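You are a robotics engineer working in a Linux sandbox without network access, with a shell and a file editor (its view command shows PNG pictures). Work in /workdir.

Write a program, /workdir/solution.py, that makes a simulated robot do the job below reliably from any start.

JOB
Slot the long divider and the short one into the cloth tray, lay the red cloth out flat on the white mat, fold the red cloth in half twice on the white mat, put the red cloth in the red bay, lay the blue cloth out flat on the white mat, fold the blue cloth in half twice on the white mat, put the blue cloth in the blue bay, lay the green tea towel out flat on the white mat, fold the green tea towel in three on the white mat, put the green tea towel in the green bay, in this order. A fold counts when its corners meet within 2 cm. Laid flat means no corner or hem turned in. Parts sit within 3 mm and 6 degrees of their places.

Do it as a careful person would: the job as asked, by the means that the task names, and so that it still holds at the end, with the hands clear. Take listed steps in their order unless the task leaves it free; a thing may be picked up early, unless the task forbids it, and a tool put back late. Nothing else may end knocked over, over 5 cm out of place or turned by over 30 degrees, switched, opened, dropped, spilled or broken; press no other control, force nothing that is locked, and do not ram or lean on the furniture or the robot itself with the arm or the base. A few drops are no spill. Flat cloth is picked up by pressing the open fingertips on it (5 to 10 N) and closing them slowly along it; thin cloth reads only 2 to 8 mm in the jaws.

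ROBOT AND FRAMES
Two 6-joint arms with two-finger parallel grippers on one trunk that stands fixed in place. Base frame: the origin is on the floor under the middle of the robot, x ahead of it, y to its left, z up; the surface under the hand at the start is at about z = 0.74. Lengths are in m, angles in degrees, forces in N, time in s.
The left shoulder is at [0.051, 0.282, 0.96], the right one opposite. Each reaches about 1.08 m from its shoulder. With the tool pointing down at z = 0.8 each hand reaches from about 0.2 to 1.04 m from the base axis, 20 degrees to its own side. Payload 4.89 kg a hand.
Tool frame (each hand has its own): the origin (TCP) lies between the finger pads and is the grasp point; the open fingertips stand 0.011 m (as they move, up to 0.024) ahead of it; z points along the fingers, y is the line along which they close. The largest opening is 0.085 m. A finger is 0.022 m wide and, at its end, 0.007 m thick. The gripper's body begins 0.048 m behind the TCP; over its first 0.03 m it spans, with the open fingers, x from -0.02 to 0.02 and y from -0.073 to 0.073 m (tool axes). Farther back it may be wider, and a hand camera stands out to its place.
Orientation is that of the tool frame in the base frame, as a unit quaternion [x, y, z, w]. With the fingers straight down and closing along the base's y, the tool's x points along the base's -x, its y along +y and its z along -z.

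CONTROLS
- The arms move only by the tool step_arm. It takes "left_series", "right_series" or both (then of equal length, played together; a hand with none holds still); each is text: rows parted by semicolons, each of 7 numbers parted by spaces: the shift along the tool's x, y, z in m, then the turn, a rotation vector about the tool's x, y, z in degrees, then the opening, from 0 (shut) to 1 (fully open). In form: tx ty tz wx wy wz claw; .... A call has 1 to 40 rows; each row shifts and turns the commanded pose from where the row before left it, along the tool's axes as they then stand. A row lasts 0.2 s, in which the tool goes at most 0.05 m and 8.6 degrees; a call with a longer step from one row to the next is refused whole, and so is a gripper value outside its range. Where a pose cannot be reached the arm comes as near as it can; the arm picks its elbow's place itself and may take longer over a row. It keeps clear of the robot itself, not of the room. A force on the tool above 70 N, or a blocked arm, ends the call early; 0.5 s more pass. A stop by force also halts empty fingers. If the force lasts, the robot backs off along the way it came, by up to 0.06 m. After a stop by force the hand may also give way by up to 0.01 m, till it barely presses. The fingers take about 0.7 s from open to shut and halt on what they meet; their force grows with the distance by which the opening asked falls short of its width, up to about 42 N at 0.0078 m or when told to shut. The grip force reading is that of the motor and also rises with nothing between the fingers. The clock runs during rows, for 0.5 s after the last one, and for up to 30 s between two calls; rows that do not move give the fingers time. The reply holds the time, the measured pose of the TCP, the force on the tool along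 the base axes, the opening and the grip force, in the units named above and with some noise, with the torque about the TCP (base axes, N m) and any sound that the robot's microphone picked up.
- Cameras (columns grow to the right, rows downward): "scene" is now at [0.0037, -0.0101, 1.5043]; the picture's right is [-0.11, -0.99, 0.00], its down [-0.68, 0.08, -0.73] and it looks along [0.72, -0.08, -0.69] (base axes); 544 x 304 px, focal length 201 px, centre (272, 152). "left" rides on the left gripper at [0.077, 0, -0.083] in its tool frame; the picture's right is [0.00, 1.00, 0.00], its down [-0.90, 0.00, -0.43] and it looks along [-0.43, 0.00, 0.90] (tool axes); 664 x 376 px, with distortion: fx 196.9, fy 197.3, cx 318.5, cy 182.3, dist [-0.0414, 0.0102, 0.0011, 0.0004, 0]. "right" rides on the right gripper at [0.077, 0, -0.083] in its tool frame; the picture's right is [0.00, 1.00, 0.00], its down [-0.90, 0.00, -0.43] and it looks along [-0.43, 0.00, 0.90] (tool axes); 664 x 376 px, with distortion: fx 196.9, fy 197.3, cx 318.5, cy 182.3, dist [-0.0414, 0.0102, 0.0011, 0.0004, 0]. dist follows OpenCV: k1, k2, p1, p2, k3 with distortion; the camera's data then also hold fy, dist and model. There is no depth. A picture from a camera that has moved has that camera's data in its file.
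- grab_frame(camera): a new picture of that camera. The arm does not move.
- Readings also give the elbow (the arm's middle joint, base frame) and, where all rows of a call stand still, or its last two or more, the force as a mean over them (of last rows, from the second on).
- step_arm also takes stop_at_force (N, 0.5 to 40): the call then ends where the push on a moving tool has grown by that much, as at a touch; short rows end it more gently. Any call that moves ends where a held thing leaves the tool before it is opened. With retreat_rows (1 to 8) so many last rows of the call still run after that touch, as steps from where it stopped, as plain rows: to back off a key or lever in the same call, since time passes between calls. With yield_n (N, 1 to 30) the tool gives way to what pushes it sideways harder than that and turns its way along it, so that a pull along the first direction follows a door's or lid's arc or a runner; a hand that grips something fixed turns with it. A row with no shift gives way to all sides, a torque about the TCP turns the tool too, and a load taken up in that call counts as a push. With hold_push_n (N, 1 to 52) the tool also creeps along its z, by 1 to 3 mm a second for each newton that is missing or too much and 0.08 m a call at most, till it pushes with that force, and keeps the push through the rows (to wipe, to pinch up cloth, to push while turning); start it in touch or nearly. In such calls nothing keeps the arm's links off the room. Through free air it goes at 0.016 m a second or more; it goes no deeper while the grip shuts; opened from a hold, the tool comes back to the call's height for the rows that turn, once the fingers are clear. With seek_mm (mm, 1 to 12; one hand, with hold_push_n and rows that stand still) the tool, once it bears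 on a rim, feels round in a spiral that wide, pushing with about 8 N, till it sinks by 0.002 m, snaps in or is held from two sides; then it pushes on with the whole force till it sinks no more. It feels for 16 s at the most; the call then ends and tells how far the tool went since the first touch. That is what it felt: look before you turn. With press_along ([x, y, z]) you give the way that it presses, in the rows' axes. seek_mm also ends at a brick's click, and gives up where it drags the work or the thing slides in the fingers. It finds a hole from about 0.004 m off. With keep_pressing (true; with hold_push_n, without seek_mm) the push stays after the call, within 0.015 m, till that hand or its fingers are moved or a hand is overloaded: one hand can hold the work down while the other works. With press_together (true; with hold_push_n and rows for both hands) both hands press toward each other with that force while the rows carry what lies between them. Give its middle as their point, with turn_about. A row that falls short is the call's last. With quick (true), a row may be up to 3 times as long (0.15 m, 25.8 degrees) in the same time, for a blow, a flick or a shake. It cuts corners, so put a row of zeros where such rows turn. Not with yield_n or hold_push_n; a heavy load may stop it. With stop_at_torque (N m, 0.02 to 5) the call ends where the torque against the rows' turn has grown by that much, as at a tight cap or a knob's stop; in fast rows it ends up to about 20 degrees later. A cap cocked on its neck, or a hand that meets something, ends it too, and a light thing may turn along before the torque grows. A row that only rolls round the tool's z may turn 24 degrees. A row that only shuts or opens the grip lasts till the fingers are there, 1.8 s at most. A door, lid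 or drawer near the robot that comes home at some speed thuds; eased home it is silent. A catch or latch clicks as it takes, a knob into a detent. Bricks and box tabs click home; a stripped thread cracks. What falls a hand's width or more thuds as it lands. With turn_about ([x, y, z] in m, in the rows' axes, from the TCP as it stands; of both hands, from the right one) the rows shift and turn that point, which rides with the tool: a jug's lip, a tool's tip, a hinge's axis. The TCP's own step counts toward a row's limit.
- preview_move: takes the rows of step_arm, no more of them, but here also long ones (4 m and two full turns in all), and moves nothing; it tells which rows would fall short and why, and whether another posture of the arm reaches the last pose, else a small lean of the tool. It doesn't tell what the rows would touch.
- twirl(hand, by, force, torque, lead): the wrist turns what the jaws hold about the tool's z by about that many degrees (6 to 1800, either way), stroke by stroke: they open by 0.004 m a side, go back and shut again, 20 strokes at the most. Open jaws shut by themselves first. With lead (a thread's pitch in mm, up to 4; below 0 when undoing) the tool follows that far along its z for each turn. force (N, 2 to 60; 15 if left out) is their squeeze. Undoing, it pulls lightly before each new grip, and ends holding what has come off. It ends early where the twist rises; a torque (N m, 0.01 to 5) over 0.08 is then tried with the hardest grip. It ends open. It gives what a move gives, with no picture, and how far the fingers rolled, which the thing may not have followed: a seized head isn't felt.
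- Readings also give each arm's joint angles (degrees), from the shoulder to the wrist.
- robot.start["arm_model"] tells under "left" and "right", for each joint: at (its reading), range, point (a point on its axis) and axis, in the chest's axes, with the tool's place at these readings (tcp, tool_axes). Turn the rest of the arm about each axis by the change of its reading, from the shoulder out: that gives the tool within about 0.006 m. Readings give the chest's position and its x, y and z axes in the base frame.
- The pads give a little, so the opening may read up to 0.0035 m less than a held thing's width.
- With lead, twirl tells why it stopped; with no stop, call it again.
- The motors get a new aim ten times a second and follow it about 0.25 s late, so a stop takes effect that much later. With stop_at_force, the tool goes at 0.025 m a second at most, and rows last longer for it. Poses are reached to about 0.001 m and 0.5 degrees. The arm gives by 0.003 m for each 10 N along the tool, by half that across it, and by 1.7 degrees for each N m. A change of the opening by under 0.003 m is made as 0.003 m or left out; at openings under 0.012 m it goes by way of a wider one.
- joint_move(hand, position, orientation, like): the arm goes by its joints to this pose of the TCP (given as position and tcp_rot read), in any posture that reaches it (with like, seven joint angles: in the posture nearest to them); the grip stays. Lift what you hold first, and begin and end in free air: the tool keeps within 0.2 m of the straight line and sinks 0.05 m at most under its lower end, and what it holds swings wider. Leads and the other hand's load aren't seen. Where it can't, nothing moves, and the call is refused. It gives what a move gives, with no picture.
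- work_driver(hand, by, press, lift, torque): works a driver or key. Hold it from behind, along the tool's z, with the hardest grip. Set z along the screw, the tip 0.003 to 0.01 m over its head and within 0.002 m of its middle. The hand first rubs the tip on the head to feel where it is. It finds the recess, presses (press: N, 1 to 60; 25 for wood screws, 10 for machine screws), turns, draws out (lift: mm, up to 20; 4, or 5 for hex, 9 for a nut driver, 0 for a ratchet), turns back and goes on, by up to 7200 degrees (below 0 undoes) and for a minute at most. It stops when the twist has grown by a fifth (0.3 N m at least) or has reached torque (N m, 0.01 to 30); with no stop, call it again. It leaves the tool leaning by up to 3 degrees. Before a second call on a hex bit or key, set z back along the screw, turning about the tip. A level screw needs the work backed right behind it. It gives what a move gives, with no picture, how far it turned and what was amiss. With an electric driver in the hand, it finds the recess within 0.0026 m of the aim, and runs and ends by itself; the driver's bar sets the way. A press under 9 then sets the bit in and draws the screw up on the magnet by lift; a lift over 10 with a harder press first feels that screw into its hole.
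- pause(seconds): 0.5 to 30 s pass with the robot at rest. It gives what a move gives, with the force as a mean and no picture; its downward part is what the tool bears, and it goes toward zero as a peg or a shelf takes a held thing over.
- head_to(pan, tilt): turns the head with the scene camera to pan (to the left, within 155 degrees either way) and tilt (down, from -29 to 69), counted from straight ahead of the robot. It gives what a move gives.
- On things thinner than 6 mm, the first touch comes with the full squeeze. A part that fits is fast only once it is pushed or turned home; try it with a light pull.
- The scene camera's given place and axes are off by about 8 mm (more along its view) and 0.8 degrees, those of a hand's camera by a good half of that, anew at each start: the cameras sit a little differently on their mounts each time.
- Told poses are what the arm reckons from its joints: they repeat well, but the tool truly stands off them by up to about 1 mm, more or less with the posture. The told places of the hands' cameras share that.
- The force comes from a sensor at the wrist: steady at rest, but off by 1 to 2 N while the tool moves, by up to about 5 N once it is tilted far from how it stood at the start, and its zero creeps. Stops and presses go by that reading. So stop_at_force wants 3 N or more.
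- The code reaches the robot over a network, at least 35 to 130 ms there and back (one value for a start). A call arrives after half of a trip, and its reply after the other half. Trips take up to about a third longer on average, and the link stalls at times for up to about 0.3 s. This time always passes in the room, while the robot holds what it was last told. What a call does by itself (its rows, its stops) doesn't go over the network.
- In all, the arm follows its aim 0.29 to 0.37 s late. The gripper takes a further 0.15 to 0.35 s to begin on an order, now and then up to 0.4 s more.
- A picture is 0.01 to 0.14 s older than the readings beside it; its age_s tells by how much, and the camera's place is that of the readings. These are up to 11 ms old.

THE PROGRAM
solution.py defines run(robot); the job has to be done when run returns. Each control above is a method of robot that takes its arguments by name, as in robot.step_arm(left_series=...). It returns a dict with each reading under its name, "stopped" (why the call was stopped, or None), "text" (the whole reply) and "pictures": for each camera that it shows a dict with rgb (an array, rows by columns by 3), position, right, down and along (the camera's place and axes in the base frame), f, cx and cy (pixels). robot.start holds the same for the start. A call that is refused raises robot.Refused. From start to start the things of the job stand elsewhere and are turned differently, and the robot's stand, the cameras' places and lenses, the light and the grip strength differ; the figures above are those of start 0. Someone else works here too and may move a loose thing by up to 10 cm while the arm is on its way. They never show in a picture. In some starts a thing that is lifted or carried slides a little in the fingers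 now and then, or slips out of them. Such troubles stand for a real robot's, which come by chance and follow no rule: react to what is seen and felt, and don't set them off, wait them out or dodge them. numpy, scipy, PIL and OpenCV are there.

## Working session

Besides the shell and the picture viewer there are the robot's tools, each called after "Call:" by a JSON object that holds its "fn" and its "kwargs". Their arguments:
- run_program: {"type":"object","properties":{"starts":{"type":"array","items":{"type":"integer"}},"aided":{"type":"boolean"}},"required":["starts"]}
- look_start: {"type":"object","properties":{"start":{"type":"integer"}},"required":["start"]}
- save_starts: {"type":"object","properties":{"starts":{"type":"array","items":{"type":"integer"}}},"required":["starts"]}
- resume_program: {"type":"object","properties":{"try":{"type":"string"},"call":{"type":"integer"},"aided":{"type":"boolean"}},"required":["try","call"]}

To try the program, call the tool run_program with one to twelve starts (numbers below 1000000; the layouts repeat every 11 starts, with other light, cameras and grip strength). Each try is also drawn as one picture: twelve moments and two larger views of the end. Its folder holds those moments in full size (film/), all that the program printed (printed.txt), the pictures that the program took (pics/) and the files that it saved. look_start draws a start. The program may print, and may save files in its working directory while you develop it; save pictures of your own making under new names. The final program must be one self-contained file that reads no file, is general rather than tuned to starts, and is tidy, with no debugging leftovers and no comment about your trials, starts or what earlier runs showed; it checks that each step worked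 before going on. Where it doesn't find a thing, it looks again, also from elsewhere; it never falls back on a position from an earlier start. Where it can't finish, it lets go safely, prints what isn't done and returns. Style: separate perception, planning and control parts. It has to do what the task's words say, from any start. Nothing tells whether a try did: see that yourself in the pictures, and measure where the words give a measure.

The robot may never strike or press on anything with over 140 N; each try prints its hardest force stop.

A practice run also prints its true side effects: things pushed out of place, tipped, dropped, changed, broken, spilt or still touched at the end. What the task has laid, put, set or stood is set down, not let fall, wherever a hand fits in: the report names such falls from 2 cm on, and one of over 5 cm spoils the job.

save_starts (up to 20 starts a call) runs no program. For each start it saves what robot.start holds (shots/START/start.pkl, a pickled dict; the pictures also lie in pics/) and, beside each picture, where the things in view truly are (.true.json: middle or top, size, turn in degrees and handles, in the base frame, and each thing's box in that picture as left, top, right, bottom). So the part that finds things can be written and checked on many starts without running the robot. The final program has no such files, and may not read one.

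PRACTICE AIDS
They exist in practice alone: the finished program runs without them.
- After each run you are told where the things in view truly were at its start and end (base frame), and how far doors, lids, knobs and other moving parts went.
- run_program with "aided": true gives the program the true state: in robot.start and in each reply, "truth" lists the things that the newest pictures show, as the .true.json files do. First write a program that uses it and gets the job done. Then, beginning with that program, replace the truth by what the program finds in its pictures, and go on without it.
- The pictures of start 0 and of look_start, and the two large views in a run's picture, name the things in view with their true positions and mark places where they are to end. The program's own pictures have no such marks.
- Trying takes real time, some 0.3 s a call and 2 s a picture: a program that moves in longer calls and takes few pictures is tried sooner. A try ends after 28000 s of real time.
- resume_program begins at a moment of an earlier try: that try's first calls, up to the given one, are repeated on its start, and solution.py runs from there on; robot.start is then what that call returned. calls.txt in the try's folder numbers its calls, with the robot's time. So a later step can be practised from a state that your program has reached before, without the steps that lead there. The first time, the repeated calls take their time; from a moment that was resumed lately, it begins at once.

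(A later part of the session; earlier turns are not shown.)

```bash
cd /workdir; cat dev/p0_head.py dev/p4c_parts.py dev/p3a_parts.py dev/p6_job.py
```

```text
"""Slots two dividers into a tray, then spreads, folds and stows three cloths with a two-armed robot.

The file has five parts: geometry, perception, planning, control and the job itself.
Lengths are in metres and angles in degrees, in the robot's base frame.
"""
import itertools
from dataclasses import dataclass

import cv2
import numpy as np
from scipy import ndimage, optimize
from scipy.spatial.transform import Rotation

SIDES = ("left", "right")
UP = np.array([0.0, 0.0, 1.0])
MAX_OPENING = 0.085
CAMERA_PLACE = np.array([0.077, 0.0, -0.083])       # a hand's camera in its tool frame


class Setback(Exception):
    """A step did not work; it may be tried again."""


class Impasse(Setback):
    """A step cannot be done, and trying again would only do harm."""



class Tray:
    """Keeps track of where the loose tray stands."""

    def __init__(self, mover, bench):
        self.mover = mover
        self.pose = Pose(at_height(bench.mat + turn(UP, bench.yaw)[:2, :2] @ [0.03, -0.37], TABLE_Z), turn(UP, bench.yaw))

    def bay(self, colour):
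        return self.pose @ Pose(at_height(BAYS[colour], 0.0), np.eye(3))

    def look(self, colours, bearings=(-35, 40)):
        """Updates the pose from the labels of these colours; returns the pictures."""
        pictures = []
        for yaw, distance in [(yaw, 0.24) for yaw in bearings] + [(0, 0.36), (70, 0.3), (-70, 0.3)]:
            pictures += self.mover.look_at("right", self.pose.p, [yaw, yaw - 15, yaw + 15], distance=distance, steepness=72)
            pose = len(pictures) >= len(bearings) and find_tray(pictures, self.pose, colours)
            if pose:
                self.pose = pose
                return pictures
        raise Setback("the tray was not found")


class DividerHandler:
    """Finds the dividers, picks them up, passes them to the right hand and slots them into the tray."""

    def __init__(self, hands, mover, bench, tray):
        self.hands, self.mover, self.bench, self.tray = hands, mover, bench, tray
        self.reach = mover.reach
        self.planner = DividerPlanner(self.reach, bench)
        self.grip = None            # how the divider in work is held
        self.last_seen = {}         # where each divider was when a hand last had it
        self.pictures = []          # the newest close pictures of a divider that is in no hand
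        self.draws = 0              # how often a lying divider has been drawn aside; -1 after a grip on it has failed

    def note(self, tag, *things):
        pass

    def look_at_face(self, side, pose, askew=0.0, **how):
        facing = wrap(bearing(pose.R[:, 0]) + 90, 180)
        return self.mover.look_at(side, pose.p, [facing + askew + k for k in (0, 15, -15, 30, -30, 50, -50)], **how)

    def search(self, divider, middle, lying):
        """The pose of a divider near a place, seen first from afar and then from close by, or None."""
        side = SIDES[bool(lying and middle[1] < self.bench.mat[1] + 0.05)]
        self.mover.rest(other_side(side))
        pictures = [p for yaw in (-25, 20) for p in self.mover.look_at(side, middle, [yaw, yaw - 20, yaw + 20], distance=0.4,
                                                                       steepness=65 if lying else 50)]
        tried = []
        for rough, _ in pictures and find_divider(pictures, divider, middle, 0.25, lying):
            if all(length((rough.p - place)[:2]) > 0.05 for place in tried):
                tried.append(rough.p)
                close = self.look_at_face(side, rough, 20, steepness=42) + self.look_at_face(side, rough, -20, steepness=80 if lying else 66)
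                for pose, sure in close and find_divider(close, divider, rough.p, 0.12, lying):
                    if sure and 0.58 < pose.p[0] < 1.2 and abs(pose.p[1] - self.bench.mat[1]) < 0.52:
                        self.pictures = close
                        return ribs_down(close, divider, pose) if lying else pose
        return None

    def locate(self, divider):
        """The pose of a divider that is in no hand."""
        places = [(self.bench.mat + shift, False) for shift in ([0.27, 0.25], [0.24, 0.33], [0.3, 0.1], [0.05, 0.0])]
        if divider.name in self.last_seen:
            near = self.last_seen[divider.name][:2]
            if length(near - self.tray.pose.p[:2]) < TRAY_HALF and self.seated(divider):
                return self.tray.pose @ divider.seat
            places = [(near + shift, lying) for shift in ([0, 0], [0.04, 0.08]) for lying in (False, True)] + places[:1]
        for middle, lying in places:
            pose = self.search(divider, at_height(middle, TABLE_Z), lying)
            if pose:
                return pose
        raise Setback(f"the {divider.name} was not found")

    def has_hold(self, grip):
        low, high = (0.04, 0.055) if grip.on_edges else (0.0008, 0.006)
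        return low < self.hands.opening(grip.side) < high

    def held_pose(self):
        return self.hands.pose(self.grip.side) @ self.grip.tool.inverse()

    def check_hold(self, divider):
        self.last_seen[divider.name] = self.held_pose().p
        if not self.has_hold(self.grip):
            raise Setback(f"the {self.grip.side} hand does not hold the {divider.name}")

    def close_on(self, divider, grip, seen, held):
        """Brings the open fingers over the top edge of a divider that is seen at one pose and shuts them for holding it at another."""
        hands, side, tool = self.hands, grip.side, held @ grip.tool
        claw = side + "_claw"
        self.mover.go({side: tool.backed(0.07)}, settle=True, **{claw: 1.0})
        if not top_edge_shows(hands.look(side), divider, seen):
            raise Setback(f"the {divider.name} is no longer where it was")
        hands.move({claw: 0.36}, {side: tool.backed(0.034)}, dict(rows=2))
        if hands.move({side: tool.backed(-0.002)}, stop_at_force=5):
            hands.move({side: tool.backed(0.07)})
            raise Setback(f"the fingers met something on their way to the {divider.name}")
        hands.move({side: tool, claw: 0.15, "rows": 5}, dict(rows=3))
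        self.note("half shut", divider, held)
        hands.move({claw: 0.0})
        self.note("shut", divider, held)

    def carry(self, divider, tools, speed=0.14):
        stopped = self.hands.move(*[{self.grip.side: tool, "speed": speed} for tool in tools], dict(rows=2))
        self.check_hold(divider)
        if stopped:
            raise Setback(f"carrying the {divider.name} was cut short: {stopped}")

    def measure(self, divider):
        """Corrects the grip by what the other hand's camera sees."""
        grip, pose, pictures = self.grip, self.held_pose(), []
        spread = [0.01, 0.005, 0, 5, 0, 6] if grip.on_edges else [0.01, 0, 0.01, 0, 6, 0]
        for askew in (0, 25, -25, 50, -50):
            pictures += self.look_at_face(other_side(grip.side), pose, askew, distance=0.2, steepness=75 if grip.on_edges else 45)
            self.check_hold(divider)
            seen, agree = fit_pose(pictures[-2:], [divider.panel], pose, spread, (0.03, 0.012, 0.006, 0.003, 0.002))
            self.note("measured", divider, seen, agree)
            if np.fmax(agree[1], agree[3]) > 0.6 and agree[2] > 0.6 and len(pictures) > grip.on_edges:
                self.grip = Grip(grip.side, seen.inverse() @ self.hands.pose(grip.side))
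                return
        raise Setback(f"the {divider.name} is not to be seen in the hand")

    def pick_standing(self, divider, pose):
        in_stand = pose.p[2] > TABLE_Z + (PLATE_HEIGHT + STAND_FLOOR) / 2 and length(pose.p - self.tray.pose.p) > TRAY_HALF
        grip, poses = self.planner.pick(divider, pose, in_stand)
        self.mover.rest(other_side(grip.side))
        self.close_on(divider, grip, pose, poses[0])
        self.grip = grip
        self.check_hold(divider)
        self.carry(divider, [pose @ grip.tool for pose in poses[1:3]], speed=0.04)
        self.carry(divider, [poses[3] @ grip.tool])

    def draw_free(self, divider, pose, is_bare):
        side, tool, shift = self.planner.draw_free(divider, pose, self.tray.pose, is_bare)
        push = self.mover.touch({side: tool}, 0.0, slack=0.006)[side]
        self.hands.nudge({side: [((push - 5) / ARM_STIFFNESS * UP, 0.0)] + [(shift / 12, 0.0)] * 12 + [(0.04 * UP, 0.0)]})
        self.draws = max(self.draws, 0) + 1

    def pick_lying(self, divider, pose):
        """Takes a lying divider by its edges; where the fingers cannot get round it, only draws it to a freer place."""
        def is_bare(places):
            return self.draws > 2 or shows_bare(self.pictures, places, divider, pose)

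        self.last_seen[divider.name] = pose.p
        plan = self.draws >= 0 and self.planner.pick_lying(divider, pose, self.tray.pose, is_bare)
        if not plan:
            return self.draw_free(divider, pose, is_bare)
        (side, tool), hands, self.draws = plan, self.hands, -1
        push = self.mover.touch({side: tool}, EDGE_CLAW)[side]
        claws = np.linspace(EDGE_CLAW, PLATE_HEIGHT / MAX_OPENING, 5)
        shifts = push / ARM_STIFFNESS / 4 * UP - np.diff(finger_reach(claws))[:, None] * tool.R[:, 2]
        hands.nudge({side: list(zip(shifts, claws[1:])) + [(0 * UP, 0.43)] * 4})
        self.grip = Grip(side, pose.inverse() @ hands.pose(side))
        self.note("edges", divider, pose)
        self.check_hold(divider)
        self.draws = 0
        self.carry(divider, [pose @ self.grip.tool for pose in self.planner.lifted(self.grip, pose)], speed=0.06)

    def hand_over(self, divider):
        """Passes the divider to the other hand."""
        giver = self.grip.side
        self.mover.rest(other_side(giver))
        for _ in range(3):
            plan = self.planner.handover(divider, self.grip, self.held_pose())
            if plan is None:
                raise Setback(f"the {divider.name} cannot be passed on")
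            way, take = plan
            self.carry(divider, way)
            expected = self.held_pose()
            self.measure(divider)
            if length(expected.p - self.held_pose().p) < 0.012:
                break
        self.close_on(divider, take, self.held_pose(), self.held_pose())
        if not self.has_hold(take):
            raise Setback(f"the {take.side} hand missed the {divider.name}")
        self.hands.move({giver + "_claw": self.hands.opening(giver) / MAX_OPENING + 0.35}, {giver: self.hands.pose(giver).backed(0.07)})
        self.grip = take

    def feel_down(self, divider, aim):
        """Lowers the divider past the rim step by step; returns None if it is in, else the end (1 or -1; 0 for both) that met something."""
        hands, side = self.hands, self.grip.side
        for height in (0.037, 0.036):
            self.carry(divider, [aim.raised(height) @ self.grip.tool], speed=0.05)
        self.note("over", divider, self.held_pose())
        force, torque = hands.force(side), hands.torque(side)
        for height in (0.031, 0.029, 0.027, 0.024, 0.02):
            hands.nudge({side: [((aim.p[2] + height - self.held_pose().p[2]) * UP, 0.0)] + [(0 * UP, 0.0)] * 3})
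            push, twist = (hands.force(side) - force)[2], (hands.torque(side) - torque) @ aim.R[:, 1]
            self.note("step", divider, self.held_pose(), height, push, twist)
            if push > 5 or abs(twist) > 0.14:
                return -np.sign(twist) * (abs(twist) > 0.03 * push)
        return None

    def insert(self, divider):
        """Brings the divider over its slots, lowers it into them, trying beside its aim where it meets the rim, and lets go."""
        hands, side = self.hands, self.grip.side
        self.mover.rest(other_side(side))
        for _ in range(3):
            way, seat = self.planner.to_seat(divider, self.grip, self.held_pose(), self.tray.pose)
            self.carry(divider, way)
            pictures = [hands.look(side)]
            if tray_is_at(pictures[0], self.tray.pose):
                break
            self.note("tray moved", divider, self.held_pose())
            self.carry(divider, [hands.pose(side).shifted([-0.04, 0.05, 0.04])])
            self.tray.pose = find_tray(pictures + [hands.look(side)], self.tray.pose, list(BAYS)) or self.tray.pose
        along = 0.0
        for aside in (0.0, 0.0, 0.0, 0.0025, 0.0025, -0.0025, -0.0025):
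            aim = seat.shifted(seat.R @ [along, aside, 0])
            end = self.feel_down(divider, aim)
            if end is None:
                break
            along -= 0.0015 * end
        else:
            raise Setback(f"the {divider.name} does not find its slots")
        hands.nudge({side: [(-0.002 * UP, 0.0)] * 14}, stop_at_force=10)
        self.check_hold(divider)
        self.note("down", divider, self.held_pose())
        if self.held_pose().p[2] - seat.p[2] > 0.004:
            raise Setback(f"the {divider.name} sticks in its slots")
        hands.move({side + "_claw": 0.3}, {side: hands.pose(side).raised(0.08)})
        self.grip = None

    def seated(self, divider):
        """Whether the divider is seen to stand at its seat."""
        facing = wrap(bearing((self.tray.pose @ divider.seat).R[:, 1]), 180)
        pictures = self.tray.look(list(BAYS), (-35, 40) if abs(facing) < 45 else (-70, 70))
        return stands_at(pictures, divider, self.tray.pose @ divider.seat)

    def regroup(self):
        """After a setback, lifts the hands clear; a hand that still holds the divider keeps it."""
        hands = self.hands
        self.grip = self.grip if self.grip and self.has_hold(self.grip) else None
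        for side in SIDES:
            pose, keeps = hands.pose(side), self.grip and self.grip.side == side
            if not keeps:
                hands.move({side + "_claw": max(hands.claw[side], hands.opening(side) / MAX_OPENING + 0.3)}, {side: pose.backed(0.05)})
            elif self.held_pose().p[2] < CARRY_Z - 0.01:
                hands.move({side: pose.raised(CARRY_Z - self.held_pose().p[2]), "speed": 0.06})

    def show(self, divider):
        """Brings the held divider upright over the mat, where the other hand's camera sees its face."""
        pose = self.held_pose()
        if length(pose.p - self.planner.meeting) > 0.13 or abs(pose.R[0, 1]) < 0.85:
            self.mover.rest(other_side(self.grip.side))
            self.carry(divider, self.planner.to_mat(self.grip, pose))

    def advance(self, divider):
        """Takes the next step with a divider; returns whether it is now in its slots."""
        if self.grip is None:
            pose = self.locate(divider)
            self.note("located", divider, pose)
            (self.pick_standing if abs(pose.R[2, 2]) > 0.8 else self.pick_lying)(divider, pose)
        elif not self.grip.suits_slotting():
            self.hand_over(divider)
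        else:
            self.show(divider)
            self.measure(divider)
            if self.grip.suits_slotting():
                self.insert(divider)
                return self.seated(divider)
        return False

    def put_down(self):
        """Sets a divider that is still held down on the mat."""
        if self.grip:
            hands, side = self.hands, self.grip.side
            self.mover.rest(other_side(side))
            hands.move(*[{side: tool, "speed": 0.14} for tool in self.planner.to_mat(self.grip, self.held_pose())])
            hands.move({side: hands.pose(side).raised(TABLE_Z - CARRY_Z)}, stop_at_force=4)
            hands.move({side + "_claw": 1.0}, {side: hands.pose(side).backed(0.08)})
            self.grip = None

    def slot(self, divider):
        """Slots one divider into the tray."""
        troubles = [f"the {divider.name} is not seen in its slots"]
        self.tray.look(list(BAYS), (0, 80, -80))
        for _ in range(30):
            try:
                if self.advance(divider):
                    return
            except Setback as setback:
                troubles.append(str(setback))
                self.note("setback", divider, self.tray.pose, setback)
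                self.regroup()
                if troubles.count(str(setback)) == 6:
                    break
        self.put_down()
        raise Setback(troubles[-1])


# --- Dividers ------------------------------------------------------------------------

BITE = 0.012                # the middle of the pads' bite lies this far ahead of the TCP
EDGE_CLAW = 0.76            # the opening with which the fingers come down round a lying divider
CARRY_Z = TABLE_Z + 0.125   # a divider's middle is carried at this height


@dataclass
class Grip:
    """Which hand holds a divider, and where its tool stands in the divider's frame."""
    side: str
    tool: Pose

    @property
    def bite(self):
        return self.tool @ [0, 0, BITE]

    @property
    def on_edges(self):
        return abs(self.tool.R[2, 1]) > 0.7

    def suits_slotting(self):
        return self.side == "right" and abs(self.bite[0]) < 0.05 and self.tool.R[2, 2] < -0.85 and self.bite[2] > -0.005


def face_grip(side, along, lean, flip, depth=0.013):
    """A grip on both faces just under the top edge; lean swings the wrist out towards the divider's positive end."""
    R = turn([0, 1, 0], lean) @ tool_down(flip)
    return Grip(side, Pose(np.array([along, 0, PLATE_HEIGHT / 2 - depth]) - BITE * R[:, 2], R))


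class DividerPlanner:
    """Chooses the grips on a divider and the ways along which it is carried."""

    def __init__(self, reach, bench):
        self.reach, self.bench = reach, bench
        self.meeting = np.array([bench.mat[0], max(bench.mat[1], -0.2), CARRY_Z])

    @staticmethod
    def end_grips(side, divider, least=0.0):
        """(cost, grip) towards the ends, leaning outwards, which leaves the middle free for the other hand."""
        offsets = [off for off in (0.062, 0.11, 0.14) if least <= off < divider.length / 2]
        return [(((lean - 42) / 30) ** 2 + 60 * off, face_grip(side, end * off, end * lean, flip, 0.013 + 0.004 * (divider.length > 0.2)))
                for off in offsets for end in (1, -1) for lean in (42, 50, 34, 58, 26, 66, 18, 10) for flip in (0, 180)]

    @staticmethod
    def slotting_grips(divider):
        """(cost, grip) of the right hand near the middle, clear of the ribs that the long divider has there."""
        least = 0.024 if divider.length > 0.2 else 0.0
        return [((off / 0.02) ** 2 + (lean / 12) ** 2, face_grip("right", end * (least + off), end * lean, flip))
                for end in (1, -1) for off in (0.0, 0.01, 0.02) for lean in (0, 12, 24) for flip in (0, 180)]

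    def way(self, grip, start, goal):
        """The tool's poses for carrying a divider from one pose to another without dipping it, or None."""
        swing = wrap(bearing(goal.R[:, 0]) - bearing(start.R[:, 0]))
        for swing, lag in itertools.product((swing, swing - 360 * np.sign(swing)), (1, 2)):
            unswung = Pose(goal.p, turn(UP, -swing) @ goal.R)
            count = 1 + int(max(1, abs(swing) / 15, start.angle_to(unswung) / 10, length(goal.p - start.p) / 0.06))
            poses = [Pose(start.towards(goal, k).p, turn(UP, swing * k ** lag) @ start.towards(unswung, k ** lag).R) @ grip.tool
                     for k in np.linspace(0, 1, count + 1)]
            rolls = [self.reach.arms[grip.side].posture(pose).wrist_roll for pose in poses]
            if all(self.reach.fits(grip.side, pose, 0.002) for pose in poses[1:]) and abs(np.diff(rolls)).max() < 90:
                return poses[1:]
        return None

    def lifted(self, grip, pose):
        """The poses through which a gripped divider rises out of its stand or slots and up to the height for carrying."""
        inward = at_height(unit((self.reach.arms[grip.side].base - pose.p)[:2]), 0)
        return [pose.raised(0.04 if grip.suits_slotting() else 0.022), Pose(at_height(pose.p, CARRY_Z), pose.R).shifted(0.025 * inward)]

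    def can_lift(self, grip, pose):
        return all(self.reach.fits(grip.side, p @ grip.tool, 0.003) for p in [pose] + self.lifted(grip, pose))

    def tipped(self, grip, pose):
        """The divider's pose in this grip; where it stands too far off for an upright hand, the grip tips it."""
        for tip in sorted(range(-45, 46, 3), key=abs):
            spin = turn([1, 0, 0], tip)
            held = pose @ Pose(grip.bite - spin @ grip.bite, spin)
            tool = held @ grip.tool
            if (self.reach.fits(grip.side, tool.backed(0.05)) and self.can_lift(grip, held)
                    and self.reach.clear_above(grip.side, tool, TABLE_Z + 0.025)):
                return held
        return None

    def righted(self, grip, pose):
        """(cost, pose) to which a divider's stand can be drawn, by little, so that this grip holds the divider upright."""
        inward = at_height(unit((self.reach.arms[grip.side].base - pose.p)[:2]), 0)
        moves = [(max(shift / 0.05, abs(spin) / 30), shift, spin) for shift in np.arange(0, 0.04, 0.004) for spin in range(-24, 25, 3)]
        for cost, shift, spin in sorted(moves):
            drawn = Pose(pose.p + shift * inward, turn(UP, spin) @ pose.R)
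            if self.can_lift(grip, drawn):
                return 40 * cost, drawn
        return np.inf, pose

    def pick(self, divider, pose, in_stand):
        """(grip, the divider's poses from being gripped to being lifted) for a standing divider."""
        options = []
        for cost, grip in (option for side in SIDES for option in self.end_grips(side, divider, in_stand * divider.length / 3)):
            held = self.tipped(grip, pose)
            if held:
                tip = held.angle_to(pose)
                extra, free = self.righted(grip, pose) if in_stand and tip > 4 else (0.0, held)
                options.append((cost + extra + tip / 2 + 8 * (grip.side == "right"), grip, [held, free] + self.lifted(grip, free)))
        for cost, grip in self.slotting_grips(divider):
            if self.can_lift(grip, pose) and self.reach.fits(grip.side, (pose @ grip.tool).backed(0.07)):
                options.append((cost - 10, grip, [pose, pose] + self.lifted(grip, pose)))
        for cost, grip, poses in sorted(options, key=lambda option: option[0]):
            if cost < np.inf and (grip.suits_slotting() or self.handover(divider, grip, poses[-1])):
                return grip, poses
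        raise Setback(f"the {divider.name} is out of reach")

    def floor_for(self, tips, tray, is_bare):
        """The height of the even floor on which fingertips can come down at these places, or None if there is none."""
        local, mat = abs(tray.inverse() @ tips)[:, :2], self.bench.on_mat
        if local.max() < TRAY_HALF - 0.012:
            return tray.p[2] if local[:, 0].min() > 0.012 else None
        if local.max(axis=1).min() < TRAY_HALF + 0.012 or not is_bare(tips):
            return None
        return self.bench.mat_z if mat(tips).all() else None if mat(tips, 0.003).any() else TABLE_Z

    def pick_lying(self, divider, pose, tray, is_bare):
        """(side, the tool's pose) for taking a lying divider by its two long edges, or None; is_bare judges places on the table."""
        offsets = (0.05, 0.065) if divider.length < 0.2 else (0.06, 0.09, 0.12, 0.14)
        for lean, side, along, end in itertools.product((0, 15, 30, 42), SIDES, offsets, (1, -1)):
            place, outward = pose @ [end * along, 0, 0], bearing(end * pose.R[:, 0])
            tips = Pose(place, tool_down(outward)) @ list(itertools.product((-0.011, 0.011), (-0.04, -0.03, 0.03, 0.04), (0,)))
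            floor = place[2] - 0.012 if place[2] > TABLE_Z + 0.022 else self.floor_for(tips, tray, is_bare)
            for R in (tool_down(outward, -lean), tool_down(outward + 180, lean)) if floor else ():
                tool = Pose(at_height(place - finger_reach(EDGE_CLAW) * R[:, 2], floor + touch_height(R, EDGE_CLAW)), R)
                grip = Grip(side, pose.inverse() @ tool)
                if (self.can_lift(grip, pose) and self.reach.clear_above(side, tool, TABLE_Z + 0.02)
                        and self.handover(divider, grip, self.lifted(grip, pose)[-1])):
                    return side, tool
        return None

    def freeing_shift(self, divider, pose, tray, is_bare):
        """A shift of a lying divider, past nothing else and not up the mat's edge, after which the fingers get round it."""
        if abs((tray.inverse() @ pose.p)[:2]).max() < TRAY_HALF:
            return at_height(tray @ [-0.07, 0, 0] - pose.p, 0)
        rim, on_mat = (pose @ divider.panel.points(np.linspace(-1, 1, 13), [-1, 0, 1])).reshape(-1, 3), self.bench.on_mat
        shifts = [far * heading(bearing(pose.R[:, 0]) + way) for far in (0.025, 0.05, 0.08) for way in range(0, 360, 45)]
        shifts = [shift for shift in shifts if is_bare(np.vstack([rim + shift / 2, rim + shift]))
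                  and (on_mat(rim, -0.004).any() or not on_mat(rim + shift, -0.004).any())]
        homeward = min(shifts or [0.03 * at_height(unit(self.bench.mat - pose.p[:2]), 0)],
                       key=lambda shift: length((pose.p + shift)[:2] - self.bench.mat))
        return next((shift for shift in shifts if self.pick_lying(divider, pose.shifted(shift), tray, is_bare)), homeward)

    def draw_free(self, divider, pose, tray, is_bare):
        """(side, the tool's pose, its shift) for drawing a lying divider to where the fingers get round it."""
        shift = self.freeing_shift(divider, pose, tray, is_bare)
        sides = sorted(SIDES, key=lambda side: length((pose.p - self.reach.arms[side].base)[:2]))
        for along, side in itertools.product((0.0, divider.length / 2 - 0.02, 0.02 - divider.length / 2), sides):
            place = pose @ [along + 0.018 * (along == 0 and divider.length > 0.2), 0, 0]
            tool = Pose(place, tool_down(self.reach.outward(side, place)))
            for way in (shift, -shift):
                tool = tool and self.reach.lean(side, tool.shifted(way))
            if tool and self.reach.clear_above(side, tool.raised(0.02), TABLE_Z + 0.01):
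                return side, tool.shifted(-finger_reach(0) * tool.R[:, 2]), shift
        raise Setback(f"the {divider.name} lies out of reach")

    def handover(self, divider, grip, pose):
        """(the giver's way, the other hand's grip) for passing on a divider that is held at this pose, or None."""
        taker = other_side(grip.side)
        wanted = self.slotting_grips(divider) if taker == "right" else self.end_grips(taker, divider)
        wanted = [(cost, w) for cost, w in wanted if abs(w.bite[0] - grip.bite[0]) > 0.055 and w.bite[0] * grip.bite[0] <= 0]
        tilt = turn([1, 0, 0], -45 * np.sign(grip.tool.R[1, 2]) * grip.on_edges)
        options = []
        for (cost, take), yaw, shift in itertools.product(wanted, range(0, 360, 15), (0.0, 0.1)):
            wrists = turn(UP, yaw) @ tilt @ (grip.tool.backed(0.2).p - take.tool.backed(0.2).p)
            uncrossed = unit(wrists[:2])[1] * (1 if grip.side == "left" else -1)
            if uncrossed > 0.2:
                swing = wrap(yaw - bearing(pose.R[:, 0]))
                options.append((cost + 3 * (1 - uncrossed) + (swing / 120) ** 2 + 5 * shift, take, yaw, shift))
        for _, take, yaw, shift in sorted(options, key=lambda option: option[0]):
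            meet = Pose(self.meeting + [0, shift, 0], turn(UP, yaw) @ tilt)
            tools = {grip.side: meet @ grip.tool, taker: meet @ take.tool}
            if (all(self.reach.fits(s, p) and self.reach.fits(s, p.backed(0.06)) for s, p in tools.items())
                    and self.reach.apart(tools) > 0.018):
                way = self.way(grip, pose, meet)
                if way:
                    return way, take
        return None

    def to_mat(self, grip, pose):
        """The tool's way for bringing a held divider over the mat, upright and facing the robot if that can be."""
        goals = sorted((Pose(self.meeting, turn(UP, yaw)) for yaw in (90, -90)), key=pose.angle_to) * (not grip.on_edges)
        ways = (self.way(grip, pose, goal) for goal in goals + [Pose(self.meeting, pose.R)])
        return next(filter(None, ways), [pose @ grip.tool])

    def to_seat(self, divider, grip, pose, tray):
        """(the tool's way to over the divider's seat, that seat the right way round for this grip)."""
        seats = [tray @ divider.seat @ Pose(np.zeros(3), turn(UP, flip)) for flip in (0, 180)]
        for seat in sorted(seats, key=pose.angle_to):
            way = self.way(grip, pose, Pose(at_height(seat.p, CARRY_Z), seat.R))
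            if way and self.reach.fits(grip.side, seat @ grip.tool):
                return way, seat
        raise Setback(f"there is no way to bring the {divider.name} to its slots")


# ======================================================================================
# The job
# ======================================================================================

def run(robot):
    hands = Hands(robot)
    chest = np.array(robot.start["chest position"])
    mover = Mover(hands, Reach({side: ArmModel(robot.start["arm_model"][side], chest) for side in SIDES}))
    to_do = [f"slot in the {divider.name}" for divider in DIVIDERS]
    to_do += [f"lay out, fold and stow the {cloth.name}" for cloth in CLOTHS]
    try:
        bench = survey(hands, mover)
        tray = Tray(mover, bench)
        dividers, cloths = DividerHandler(hands, mover, bench, tray), ClothHandler(hands, mover, bench, tray)
        for divider in DIVIDERS:
            dividers.slot(divider)
            to_do.pop(0)
        for cloth in CLOTHS:
            cloths.put_away(cloth)
            to_do.pop(0)
    except Setback as setback:
        print(f"Stopped because {setback}. Not done: {'; '.join(to_do)}.")
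    try:
        mover.rest(*SIDES)
    except Setback as setback:
        print(f"The hands stay where they are because {setback}.")
```

```bash
cd /workdir; cat dev/p3b_cloth.py dev/p3c_moves.py
```

```text
# --- Holds on cloth ------------------------------------------------------------------

LAYER = 0.001           # the thickness of one layer of cloth
ONE_PLY = 0.0029        # a ridge of a single layer reads less than this in the jaws


@dataclass
class Shape:
    """How a cloth lies: its size (long, short), its layers, and by how much a fair one may stand over that size."""
    size: tuple
    layers: int
    over: float

    def fits(self, outline, leeway=0.0):
        return lies_as(outline, self.size, self.over + leeway)


@dataclass
class Cloth:
    """A cloth with its shapes: flat, and after each fold."""
    name: str
    colour: str
    shapes: tuple

    @property
    def size(self):
        return self.shapes[0].size

    @property
    def square(self):
        return self.size[0] == self.size[1]

    def openness(self, outline):
        return outline.area / (self.size[0] * self.size[1])


HALVED_TWICE = (Shape((0.245, 0.245), 1, 0.02), Shape((0.245, 0.1225), 2, 0.008), Shape((0.1225, 0.1225), 4, 0.011))
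IN_THREE = (Shape((0.345, 0.245), 1, 0.02), Shape((0.245, 0.115), 3, 0.011))
CLOTHS = (Cloth("red cloth", "red", HALVED_TWICE), Cloth("blue cloth", "blue", HALVED_TWICE),
          Cloth("green tea towel", "green", IN_THREE))


@dataclass
class Pinch:
    """How cloth is pinched up: how far inside its edge, from what opening, sliding how far inwards, pressing how hard."""
    inset: float
    claw: float
    slide: float
    press: float


HEM_PINCH = Pinch(0.015, 0.45, 0.015, 7.0)
TOP_PINCH = Pinch(0.03, 0.3, 0.0, 2.5)          # takes only the upper of two layers
DEEP_PINCH = Pinch(0.028, 0.55, 0.0, 8.0)
CORNER_PINCH = Pinch(0.026, 0.45, 0.0, 6.0)
CREASE_PINCH = Pinch(0.018, 0.4, 0.0, 6.0)
STACK_PINCH = Pinch(0.032, 0.5, 0.0, 10.0)


@dataclass
class Hold:
    """One or two places by which to lift a cloth, so that it hangs by drop and can be drawn down towards outward."""
    kind: str
    places: tuple
    outward: np.ndarray
    drop: float
    pinch: Pinch
    promise: float = 1.0

    @property
    def ridge(self):
        return self.outward if self.kind == "corner" else left_of(self.outward)

    @property
    def middle(self):
        return np.mean(self.places, axis=0)


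def edge_hold(outline, first, last, cloth, pinch):
    """The Hold by both ends of a stretch of the outline, promising by how straight that is; None if it cannot be a hem."""
    edge = outline.stretch(first, last)
    span, inward = length(edge[-1] - edge[0]), left_of(unit(edge[-1] - edge[0]))
    depths = (edge - edge[0]) @ inward
    if span < 0.12 or len(edge) * 0.001 > 1.35 * span or abs(depths).max() > 0.045:
        return None
    places = []
    for run in (edge[14:60], edge[:-14][::-1][:46]):
        roomy = outline.covers(run + (pinch.inset + 0.02) * inward)
        places.append(run[np.argmax(roomy) if roomy.any() else -1] + pinch.inset * inward)
    drop = cloth.size[span > cloth.size[1] + 0.015] - pinch.inset
    return Hold("hem", tuple(places), -inward, drop, pinch, np.interp(-depths.min(), [0.01, 0.04], [1, 0.15]))


def hem_holds(outline, cloth, pinch):
    """Holds by two vertices that may be neighbouring corners, or by one and a place along its hem."""
    def like_hem(span, hem):
        return np.interp(span / hem, [0.5, 0.8, 0.98, 1.05], [0.25, 1, 1, 0.03])

    vertices, (long, short), holds = outline.vertices(), cloth.size, []
    for a, b in itertools.permutations(vertices, 2):
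        hold, span = edge_hold(outline, a.index, b.index, cloth, pinch), length(b.at - a.at)
        if hold:
            fits = max(0.8 * like_hem(span, short), like_hem(span, long) * (cloth.square or span > short + 0.005))
            hold.promise *= a.likeness * b.likeness * fits
            holds.append(hold)
    for vertex, ends in itertools.product(vertices, ((0, 185), (-185, 0))):
        hold = edge_hold(outline, vertex.index + ends[0], vertex.index + ends[1], cloth, pinch)
        if hold:
            hold.promise *= 0.2 * vertex.likeness
            holds.append(hold)
    return holds


def corner_holds(outline, cloth, promise):
    """Holds with one hand by a vertex; the cloth then hangs out to its opposite corner."""
    cells, holds = outline.inner(0.001), []
    for vertex in outline.vertices():
        outward = unit(vertex.at - cells[np.linalg.norm(cells - vertex.at, axis=1) < 0.04].mean(axis=0))
        holds.append(Hold("corner", (vertex.at - CORNER_PINCH.inset * outward,), outward, np.hypot(*cloth.size) - 0.03,
                          CORNER_PINCH, promise * vertex.likeness))
    return holds


def crease_hold(corners, share):
    """The Hold by both ends of a crease that runs across a cloth at this share of the way from its first side."""
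    a0, a1, b1, b0 = corners
    ends = a0 + share * (b0 - a0), a1 + share * (b1 - a1)
    along = unit(ends[1] - ends[0])
    return Hold("crease", (ends[0] + CREASE_PINCH.inset * along, ends[1] - CREASE_PINCH.inset * along), left_of(along),
                length(sum(ends) - a0 - a1) / 2 - 0.014, CREASE_PINCH)


def lies_in_bay(outline, cloth, bay):
    """Whether a cloth lies folded between the walls of its bay."""
    x, y, _ = abs(bay.inverse() @ np.c_[outline.points, np.zeros(len(outline.points))]).max(axis=0)
    return x < TRAY_HALF / 2 + 0.004 and y < TRAY_HALF / (1 + cloth.square) + 0.004 and cloth.shapes[-1].fits(outline, 0.005)


# --- Moves with cloth ----------------------------------------------------------------

def nearest_leg(points, place):
    """The index of the point that comes next for something at this place on the way through the points."""
    misses = [length(place - a) + length(b - place) - length(b - a) for a, b in zip(points, points[1:])]
    return int(np.argmin(misses)) + 1 if misses and min(misses) < 0.01 else 0


@dataclass
class Step:
    """Where the hands that hold a cloth are: their middle, the fingertips' height, how far they have turned and swung."""
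    middle: np.ndarray
    z: float
    spin: float = 0.0
    tilt: tuple = (0.0, 0.0)


@dataclass
class Course:
    """The steps up to where a cloth hangs and the steps down from there."""
    cost: float
    rise: list
    fall: list


@dataclass
class Move:
    """A hold with the poses in which the hands pinch it and the course along which they take it."""
    hold: Hold
    rig: "Rig"
    course: Course
    cost: float


@dataclass
class Comb:
    """One hand holds a cloth down while the other one's shut fingertips sweep along the stroke, just above the table."""
    spots: dict
    sweeper: str
    stroke: np.ndarray


@dataclass
class Slide:
    """One hand presses on a cloth and takes it over the table through these poses."""
    side: str
    poses: list
    spin: float


class Rig:
    """The hands that hold a cloth, moved as one."""

    def __init__(self, reach, spots):
        self.reach, self.spots = reach, spots
        self.middle = np.mean([pose.p[:2] for pose in spots.values()], axis=0)
        self.span = 2 * length(next(iter(spots.values())).p[:2] - self.middle)

    def widened(self, span):
        return Rig(self.reach, {side: spot.shifted(at_height(unit(spot.p[:2] - self.middle) * (span - self.span) / 2, 0))
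                                for side, spot in self.spots.items()})

    def attitude(self, side, step):
        return swung(step.tilt) @ turn(UP, step.spin) @ self.spots[side].R

    def poses(self, step):
        """The hands' poses, leant where they must be, or None if the arms cannot take them."""
        poses = {}
        for side, spot in self.spots.items():
            xy = step.middle + turn(UP, step.spin)[:2, :2] @ (spot.p[:2] - self.middle)
            pose = Pose(at_height(xy, step.z), self.attitude(side, step))
            for _ in range(2):
                pose = pose and self.reach.lean(side, Pose(at_height(xy, step.z + touch_height(pose.R)), pose.R), 0.008)
            if pose is None:
                return None
            poses[side] = pose
        return poses if len(poses) == 1 or self.reach.apart(poses) > 0.018 else None

    def path(self, steps):
        """The poses for a list of steps, or None if one cannot be taken or a wrist would overturn."""
        path, last = [], None
        for step in steps:
            poses = self.poses(step)
            if poses is None:
                return None
            rolls = np.array([self.reach.arms[s].posture(p).wrist_roll for s, p in poses.items()])
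            if last is not None and abs(rolls - last).max() > 120:
                return None
            path.append(poses)
            last = rolls
        return path


def carried(start, goal, z, spin):
    """Steps at one height from one place to another while turning."""
    count = max(2, int(abs(spin) / 20) + 1, int(length(goal - start) / 0.08) + 1)
    return [Step(start + (goal - start) * k / count, z, spin * k / count) for k in range(1, count + 1)]


class ClothPlanner:
    """Chooses how the hands pinch a hold and along which course they take it."""

    def __init__(self, reach, bench):
        self.reach, self.bench = reach, bench

    def place_for(self, cloth):
        """Where on the mat a cloth is best worked: drawn to the left where the left arm would else have far to go."""
        room = (self.bench.mat_size[1] - cloth.size[0]) / 2 - 0.008
        return self.bench.mat + np.clip(-0.15 - self.bench.mat[1], 0, room) * heading(self.bench.yaw + 90)[:2]

    def pinch_poses(self, side, place, hold):
        """(cost, pose, posture) for pinching up the ridge of a hold at one of its places, the best first."""
        found, z = [], self.bench.height_at(place)
        skews = (0,) if hold.kind == "crease" else (0, 12, -12, 24, -24)
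        for skew, flip, pitch in itertools.product(skews, (0, 180), (0, 10, -10, 20, -20, 30, -30, 40, -40)):
            R = tool_down(bearing(hold.ridge) + skew + flip, pitch)
            pose = Pose(at_height(place, z + touch_height(R, hold.pinch.claw)), R)
            if self.reach.fits(side, pose) and self.reach.fits(side, pose.backed(0.05)):
                posture = self.reach.arms[side].posture(pose)
                found.append(((skew / 25) ** 2 + (pitch / 35) ** 2 + (posture.wrist_roll / 400) ** 2, pose, posture))
        return sorted(found, key=lambda option: option[0])

    def pinch_choices(self, hold, sides):
        """(cost, poses, wrist rolls) for the given hands at the places of a hold, the best first."""
        places = dict(zip(sides, hold.places))
        options = [self.pinch_poses(side, place, hold)[:36] for side, place in places.items()]
        choices = []
        for both in itertools.product(*options):
            if len(both) == 1 or gap_between(both[0][2], both[1][2]) > 0.025:
                choices.append((sum(o[0] for o in both), dict(zip(places, (o[1] for o in both))),
                                np.array([o[2].wrist_roll for o in both])))
        return sorted(choices, key=lambda choice: choice[0])

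    def fit(self, hold, courses, tries=3, leeway=50.0):
        """The cheapest Move along one of these courses, or None; leaning a hand by leeway at the end costs 1."""
        best = None
        for sides in itertools.permutations(SIDES, len(hold.places)):
            choices = self.pinch_choices(hold, sides)
            for course in sorted(courses, key=lambda course: course.cost):
                last = course.fall[-1]
                for pinch_cost, spots, _ in [c for c in choices if abs(c[2] + last.spin).max() < 175][:tries]:
                    if best and course.cost + pinch_cost >= best.cost:
                        break
                    rig = Rig(self.reach, spots)
                    path = rig.path(course.fall[::-1]) and rig.path(course.rise + course.fall)
                    if path:
                        leaning = max(p.angle_to(Pose(p.p, rig.attitude(s, last))) for s, p in path[-1].items())
                        total = course.cost + pinch_cost + (leaning / leeway) ** 2
                        if best is None or total < best.cost:
                            best = Move(hold, rig, course, total)
        return best

    def widest(self, move, span):
        """The rig of a move widened as far towards this span as its course allows."""
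        rigs = (move.rig.widened(trial) for trial in np.arange(span, move.rig.span, -0.025))
        return next((rig for rig in rigs if rig.path(move.course.rise[-1:] + move.course.fall)), move.rig)

    def laying(self, hold, body, centre, draws):
        """Courses that lift a cloth, turn it and draw it down round this centre; draws gives the cost of each bearing.

        Drawn away from the robot, it is pulled up over the table's edge, which strips open what is tucked under.
        """
        bench, z, hang, both = self.bench, self.bench.mat_z, hold.drop - 0.01, len(hold.places) == 2
        top = z + hang + 0.03
        over = np.array([np.clip(body[0], bench.edge_x + 0.08, bench.mat[0]), body[1]])
        over = (over + hold.middle) / 2 if over[0] < hold.middle[0] else over
        rise = [Step(hold.middle + (over - hold.middle) * k ** 2, z + (top - z) * k) for k in (0.15, 0.4, 0.7, 1.0)]
        for (draw, cost), aside in itertools.product(draws.items(), (0.0, 0.04)):
            spin, ahead = wrap(bench.yaw + draw - bearing(hold.outward)), heading(bench.yaw + draw)[:2]
            stripped = both and abs(draw) <= 30
            end = centre + [0, aside] + ahead * (hold.drop / 2 - 0.018)
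            start = end - ahead * ((end[0] - bench.edge_x + 0.06) / ahead[0] if stripped else hang + 0.07 * both)
            tray_side = min(start[1], end[1]) - 0.12 * abs(ahead[0])
            start, end = (place + [0, max(0.0, bench.mat[1] - 0.17 - tray_side)] for place in (start, end))
            down, run, knee = (0.07, 0.15, 0.08) if stripped else (-0.012, 0.03 + 0.07 * both, 0.028)
            fall = [Step(start, z + hang - down, spin)]
            fall += [Step(place, height, spin) for place, height in zip(np.linspace(start + ahead * run, end - 0.04 * ahead, 4),
                                                                        np.linspace(z + hang - knee, z + 0.022, 4))]
            if abs(spin) < 150 or not both:
                yield Course(cost + 10 * aside + (spin / 150) ** 2, rise,
                             carried(over, start, top, spin) + fall + [Step(end, z + 0.009, spin)])

    def pleating(self, corners):
        """The Move that lifts a crease a third of the way along a cloth and lays it on the hem far from the tray, or None."""
        corners = facing_first(corners, heading(-90))
        hold, hem = crease_hold(corners, 1 / 3), corners[2] - corners[3]
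        way, spin = (corners[2] + corners[3]) / 2 - hold.middle, wrap(bearing(hem) - bearing(hold.ridge), 180)
        ahead, courses = unit(way), []
        for roll in (50, 35):
            steps = [Step(hold.middle + (way - 0.011 * ahead) * run + 0.024 * ahead * np.sin(np.radians(roll * share)),
                          self.bench.mat_z + hold.drop * height, spin * run, -ahead * roll * share)
                     for run, height, share in ((0.04, 0.2, 0), (0.2, 0.6, 0), (0.42, 0.86, 0.2), (0.6, 0.82, 0.4),
                                                (0.8, 0.54, 0.7), (0.94, 0.26, 0.9), (1.0, 0.08, 1))]
            courses.append(Course((50 - roll) / 15, steps[:-1], steps[-1:]))
        return self.fit(hold, courses, tries=12)

    def pressing_poses(self, side, place, yaws, tilts):
        """(cost, pose, posture) for shut fingertips on a place, the best first; yaws gives the cost of each bearing."""
        found = []
        for (yaw, cost), tilt in itertools.product(yaws.items(), tilts):
            R = tilted(yaw, tilt)
            pose = Pose(at_height(place, self.bench.height_at(place) + touch_height(R, 0.0)), R)
            if self.reach.fits(side, pose) and self.reach.fits(side, pose.backed(0.05)):
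                posture = self.reach.arms[side].posture(pose)
                found.append((cost + (length(tilt) / 25) ** 2 + (posture.wrist_roll / 300) ** 2, pose, posture))
        return sorted(found, key=lambda option: option[0])[:24]

    def combing(self, outline, flaw):
        """The Comb that sweeps outwards over a flaw, or None."""
        out, options = flaw.outward, []
        start = flaw.at - max(flaw.depth + 0.03, 0.07 * (flaw.kind == "hem")) * out
        stroke = at_height(np.maximum(flaw.at + (flaw.depth + 0.012) * out, [0, self.bench.mat[1] - 0.18]) - start, 0)
        across = {bearing(out) + flip + skew: (skew / 40) ** 2 for flip in (90, -90) for skew in (0, 20, -20, 45, -45)}
        for (pinner, sweeper), away in itertools.product(itertools.permutations(SIDES), (0.16, 0.13, 0.1)):
            if outline.covers(start - (away + 0.015) * out):
                far = {side: unit(start - self.reach.arms[side].base[:2]) for side in SIDES}
                pins = self.pressing_poses(pinner, start - away * out, dict.fromkeys(range(0, 360, 45), 0.0),
                                           [0 * out, 18 * out, 30 * out, 20 * far[pinner], 35 * far[pinner]])
                sweeps = self.pressing_poses(sweeper, start, across, [0 * out, -15 * out, 15 * far[sweeper], 30 * far[sweeper]])
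                options += [(0.4 * pin[0] + sweep[0], {pinner: pin[1], sweeper: sweep[1]}, sweeper) for sweep in sweeps
                            if self.reach.fits(sweeper, sweep[1].shifted(stroke))
                            for pin in pins if gap_between(pin[2], sweep[2]) > 0.025]
        return Comb(*min(options, key=lambda option: option[0])[1:], stroke) if options else None

    def sliding(self, place, corners, steps, layers=1):
        """The Slide that starts at a place, with the fingers open along the cloth, and goes through the steps, or None."""
        along, square = long_bearing(corners), np.ptp(side_lengths(corners)) < 0.05
        z, options = self.bench.height_at(place) + LAYER * (layers - 1) + touch_height(tool_down(), 1.0), []
        for side, flip in itertools.product(SIDES, (90, -90) + (0, 180) * int(square)):
            poses = [Pose(at_height(step.middle, z), tool_down(along + flip + step.spin)) for step in [Step(place, z)] + steps]
            rolls = np.array([self.reach.arms[side].posture(pose).wrist_roll for pose in poses])
            if all(self.reach.fits(side, pose) for pose in poses) and abs(np.diff(rolls)).max() < 120:
                options.append((abs(rolls).max() / 600 + length(place - self.reach.arms[side].base[:2]), side, poses))
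        return Slide(*min(options, key=lambda option: option[0])[1:], steps[-1].spin) if options else None

    def askew(self, corners, cloth):
        """The least turn that squares a cloth with the mat, its long side along the mat's."""
        return wrap(self.bench.yaw + 90 - long_bearing(corners), 90 if cloth.square else 180)

    def shifting(self, corners, centre, spin=0.0):
        """The Slide that takes a cloth to this centre while turning it, or None."""
        middle = corners.mean(axis=0)
        return self.sliding(middle, corners, carried(middle, centre, 0.0, spin))

    def overhanging(self, corners, cloth, flaw):
        """The Slide that takes a flaw out over the table's edge and back, or None; only a square cloth bears turning."""
        bench, middle = self.bench, corners.mean(axis=0)
        facing = wrap(bench.yaw + 180 - bearing(flaw.outward))
        spin = np.sign(facing) * max(0.0, abs(facing) - 20 * (flaw.kind == "corner")) * cloth.square
        if abs(facing - spin) > 60:
            return None
        place, spun = middle - 0.025 * flaw.outward, turn(UP, spin)[:2, :2]
        inside = bench.mat + [0.02, 0] + spun @ (place - middle)
        tip = spun @ (flaw.at - flaw.depth * flaw.outward - place)
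        outside = np.array([max(bench.edge_x - 0.035 - tip[0], bench.edge_x + 0.055), inside[1]])
        last = spin + self.askew((corners - middle) @ spun.T, cloth)
        home = self.place_for(cloth) + turn(UP, last)[:2, :2] @ (place - middle)
        steps = carried(place, inside, 0.0, spin) + [Step(outside, 0.0, spin), Step(inside, 0.0, spin), Step(home, 0.0, last)]
        return self.sliding(place, corners, steps)

    def presenting(self, corners, layers, jut):
        """The Slide that brings the first side of a cloth out over the table's edge by jut, or None."""
        middle, half = corners.mean(axis=0), (corners[1] - corners[0]) / 2
        outward = corners[0] + half - middle
        least = wrap(self.bench.yaw + 180 - bearing(outward * length(outward) - left_of(half) * length(half)))
        goal, slides = np.array([self.bench.edge_x - jut + length(outward), middle[1]]), []
        if layers == 2 and abs(least) > 45:
            goal[1] += np.clip(-0.05 - middle[1], -0.04, 0.055)
        for spin in [least] + [least - 360 * np.sign(least)] * int(abs(least) > 135):
            turned = np.array([max(goal[0] + 0.035, middle[0] - 0.03), middle[1]])
            steps = carried(middle, turned, 0.0, spin - np.clip(spin, -25, 25)) if abs(spin) > 25 else []
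            slides.append(self.sliding(middle, corners, steps + [Step(goal, 0.0, spin)], layers))
        return next(filter(None, slides), None)

    def handier(self, corners):
        """The Slide that takes a cloth a little nearer and turns it to face the robot, or None."""
        middle = corners.mean(axis=0)
        spin = wrap(bearing(middle) - long_bearing(corners), 90)
        return self.shifting(corners, middle + 0.015 * unit([0.4, 0.0] - middle), np.clip(spin, -15, 15))

    def parting(self, outline, other, park):
        """(Move, pin) for one hand to take another cloth off towards park while the other holds this one down, or None."""
        bench, grips, pins = self.bench, other.inner(0.02), outline.inner(0.018)
        gaps = np.array([length(place - outline.nearest(place)) for place in grips])
        place = grips[np.argmin(abs(gaps - 0.045) + 0.1 * np.linalg.norm(grips - outline.centre, axis=1))]
        away = unit(park - outline.nearest(place))
        goal = place + away * max(0.13, (park - place) @ away)
        hold = Hold("corner", (place,), -away, 0.1, CORNER_PINCH)
        course = Course(0.0, [Step(place + 0.06 * away, bench.mat_z + 0.06)],
                        carried(place + 0.06 * away, goal, bench.mat_z + 0.14, 0.0) + [Step(goal, bench.mat_z + 0.045)])
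        for apart, side in itertools.product((0.13, 0.16, 0.2), SIDES):
            pin = pins[np.argmin(abs(np.linalg.norm(pins - place, axis=1) - apart) + 0.3 * (pins - place) @ away)]
            holding = self.pressing_poses(other_side(side), pin, dict.fromkeys(range(0, 360, 45), 0.0), [0 * away, 20 * away])
            for (_, spot, posture), (_, pose, held) in itertools.product(self.pinch_poses(side, place, hold)[:20], holding):
                rig = Rig(self.reach, {side: spot})
                path = gap_between(posture, held) > 0.025 and rig.path(course.rise + course.fall)
                if path and all(self.reach.apart({**poses, other_side(side): pose}) > 0.02 for poses in path):
                    return Move(hold, rig, course, 0.0), {other_side(side): pose}
        return None

    def over_tray(self, outline, tray):
        """A pose of the right hand over that part of a cloth on the tray which lies farthest from walls and dividers, or None."""
        places = outline.inner(0.02)
        x, y, _ = (tray.inverse() @ np.c_[places, np.zeros(len(places))]).T
        free = np.minimum.reduce([abs(x), abs(np.maximum(abs(x), abs(y)) - TRAY_HALF), np.where(x < 0, abs(y), 1.0)])
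        place = at_height(places[np.argmax(free)], tray.p[2] + 0.1)
        poses = [Pose(place, tilted(yaw, tilt)) for tilt in ((0, 0), (0, -12), (12, -12), (12, -24)) for yaw in (0, 45, -45, 90, -90)]
        return next((pose for pose in poses if all(self.reach.fits("right", pose.raised(up)) for up in (0.0, -0.08))), None)
```

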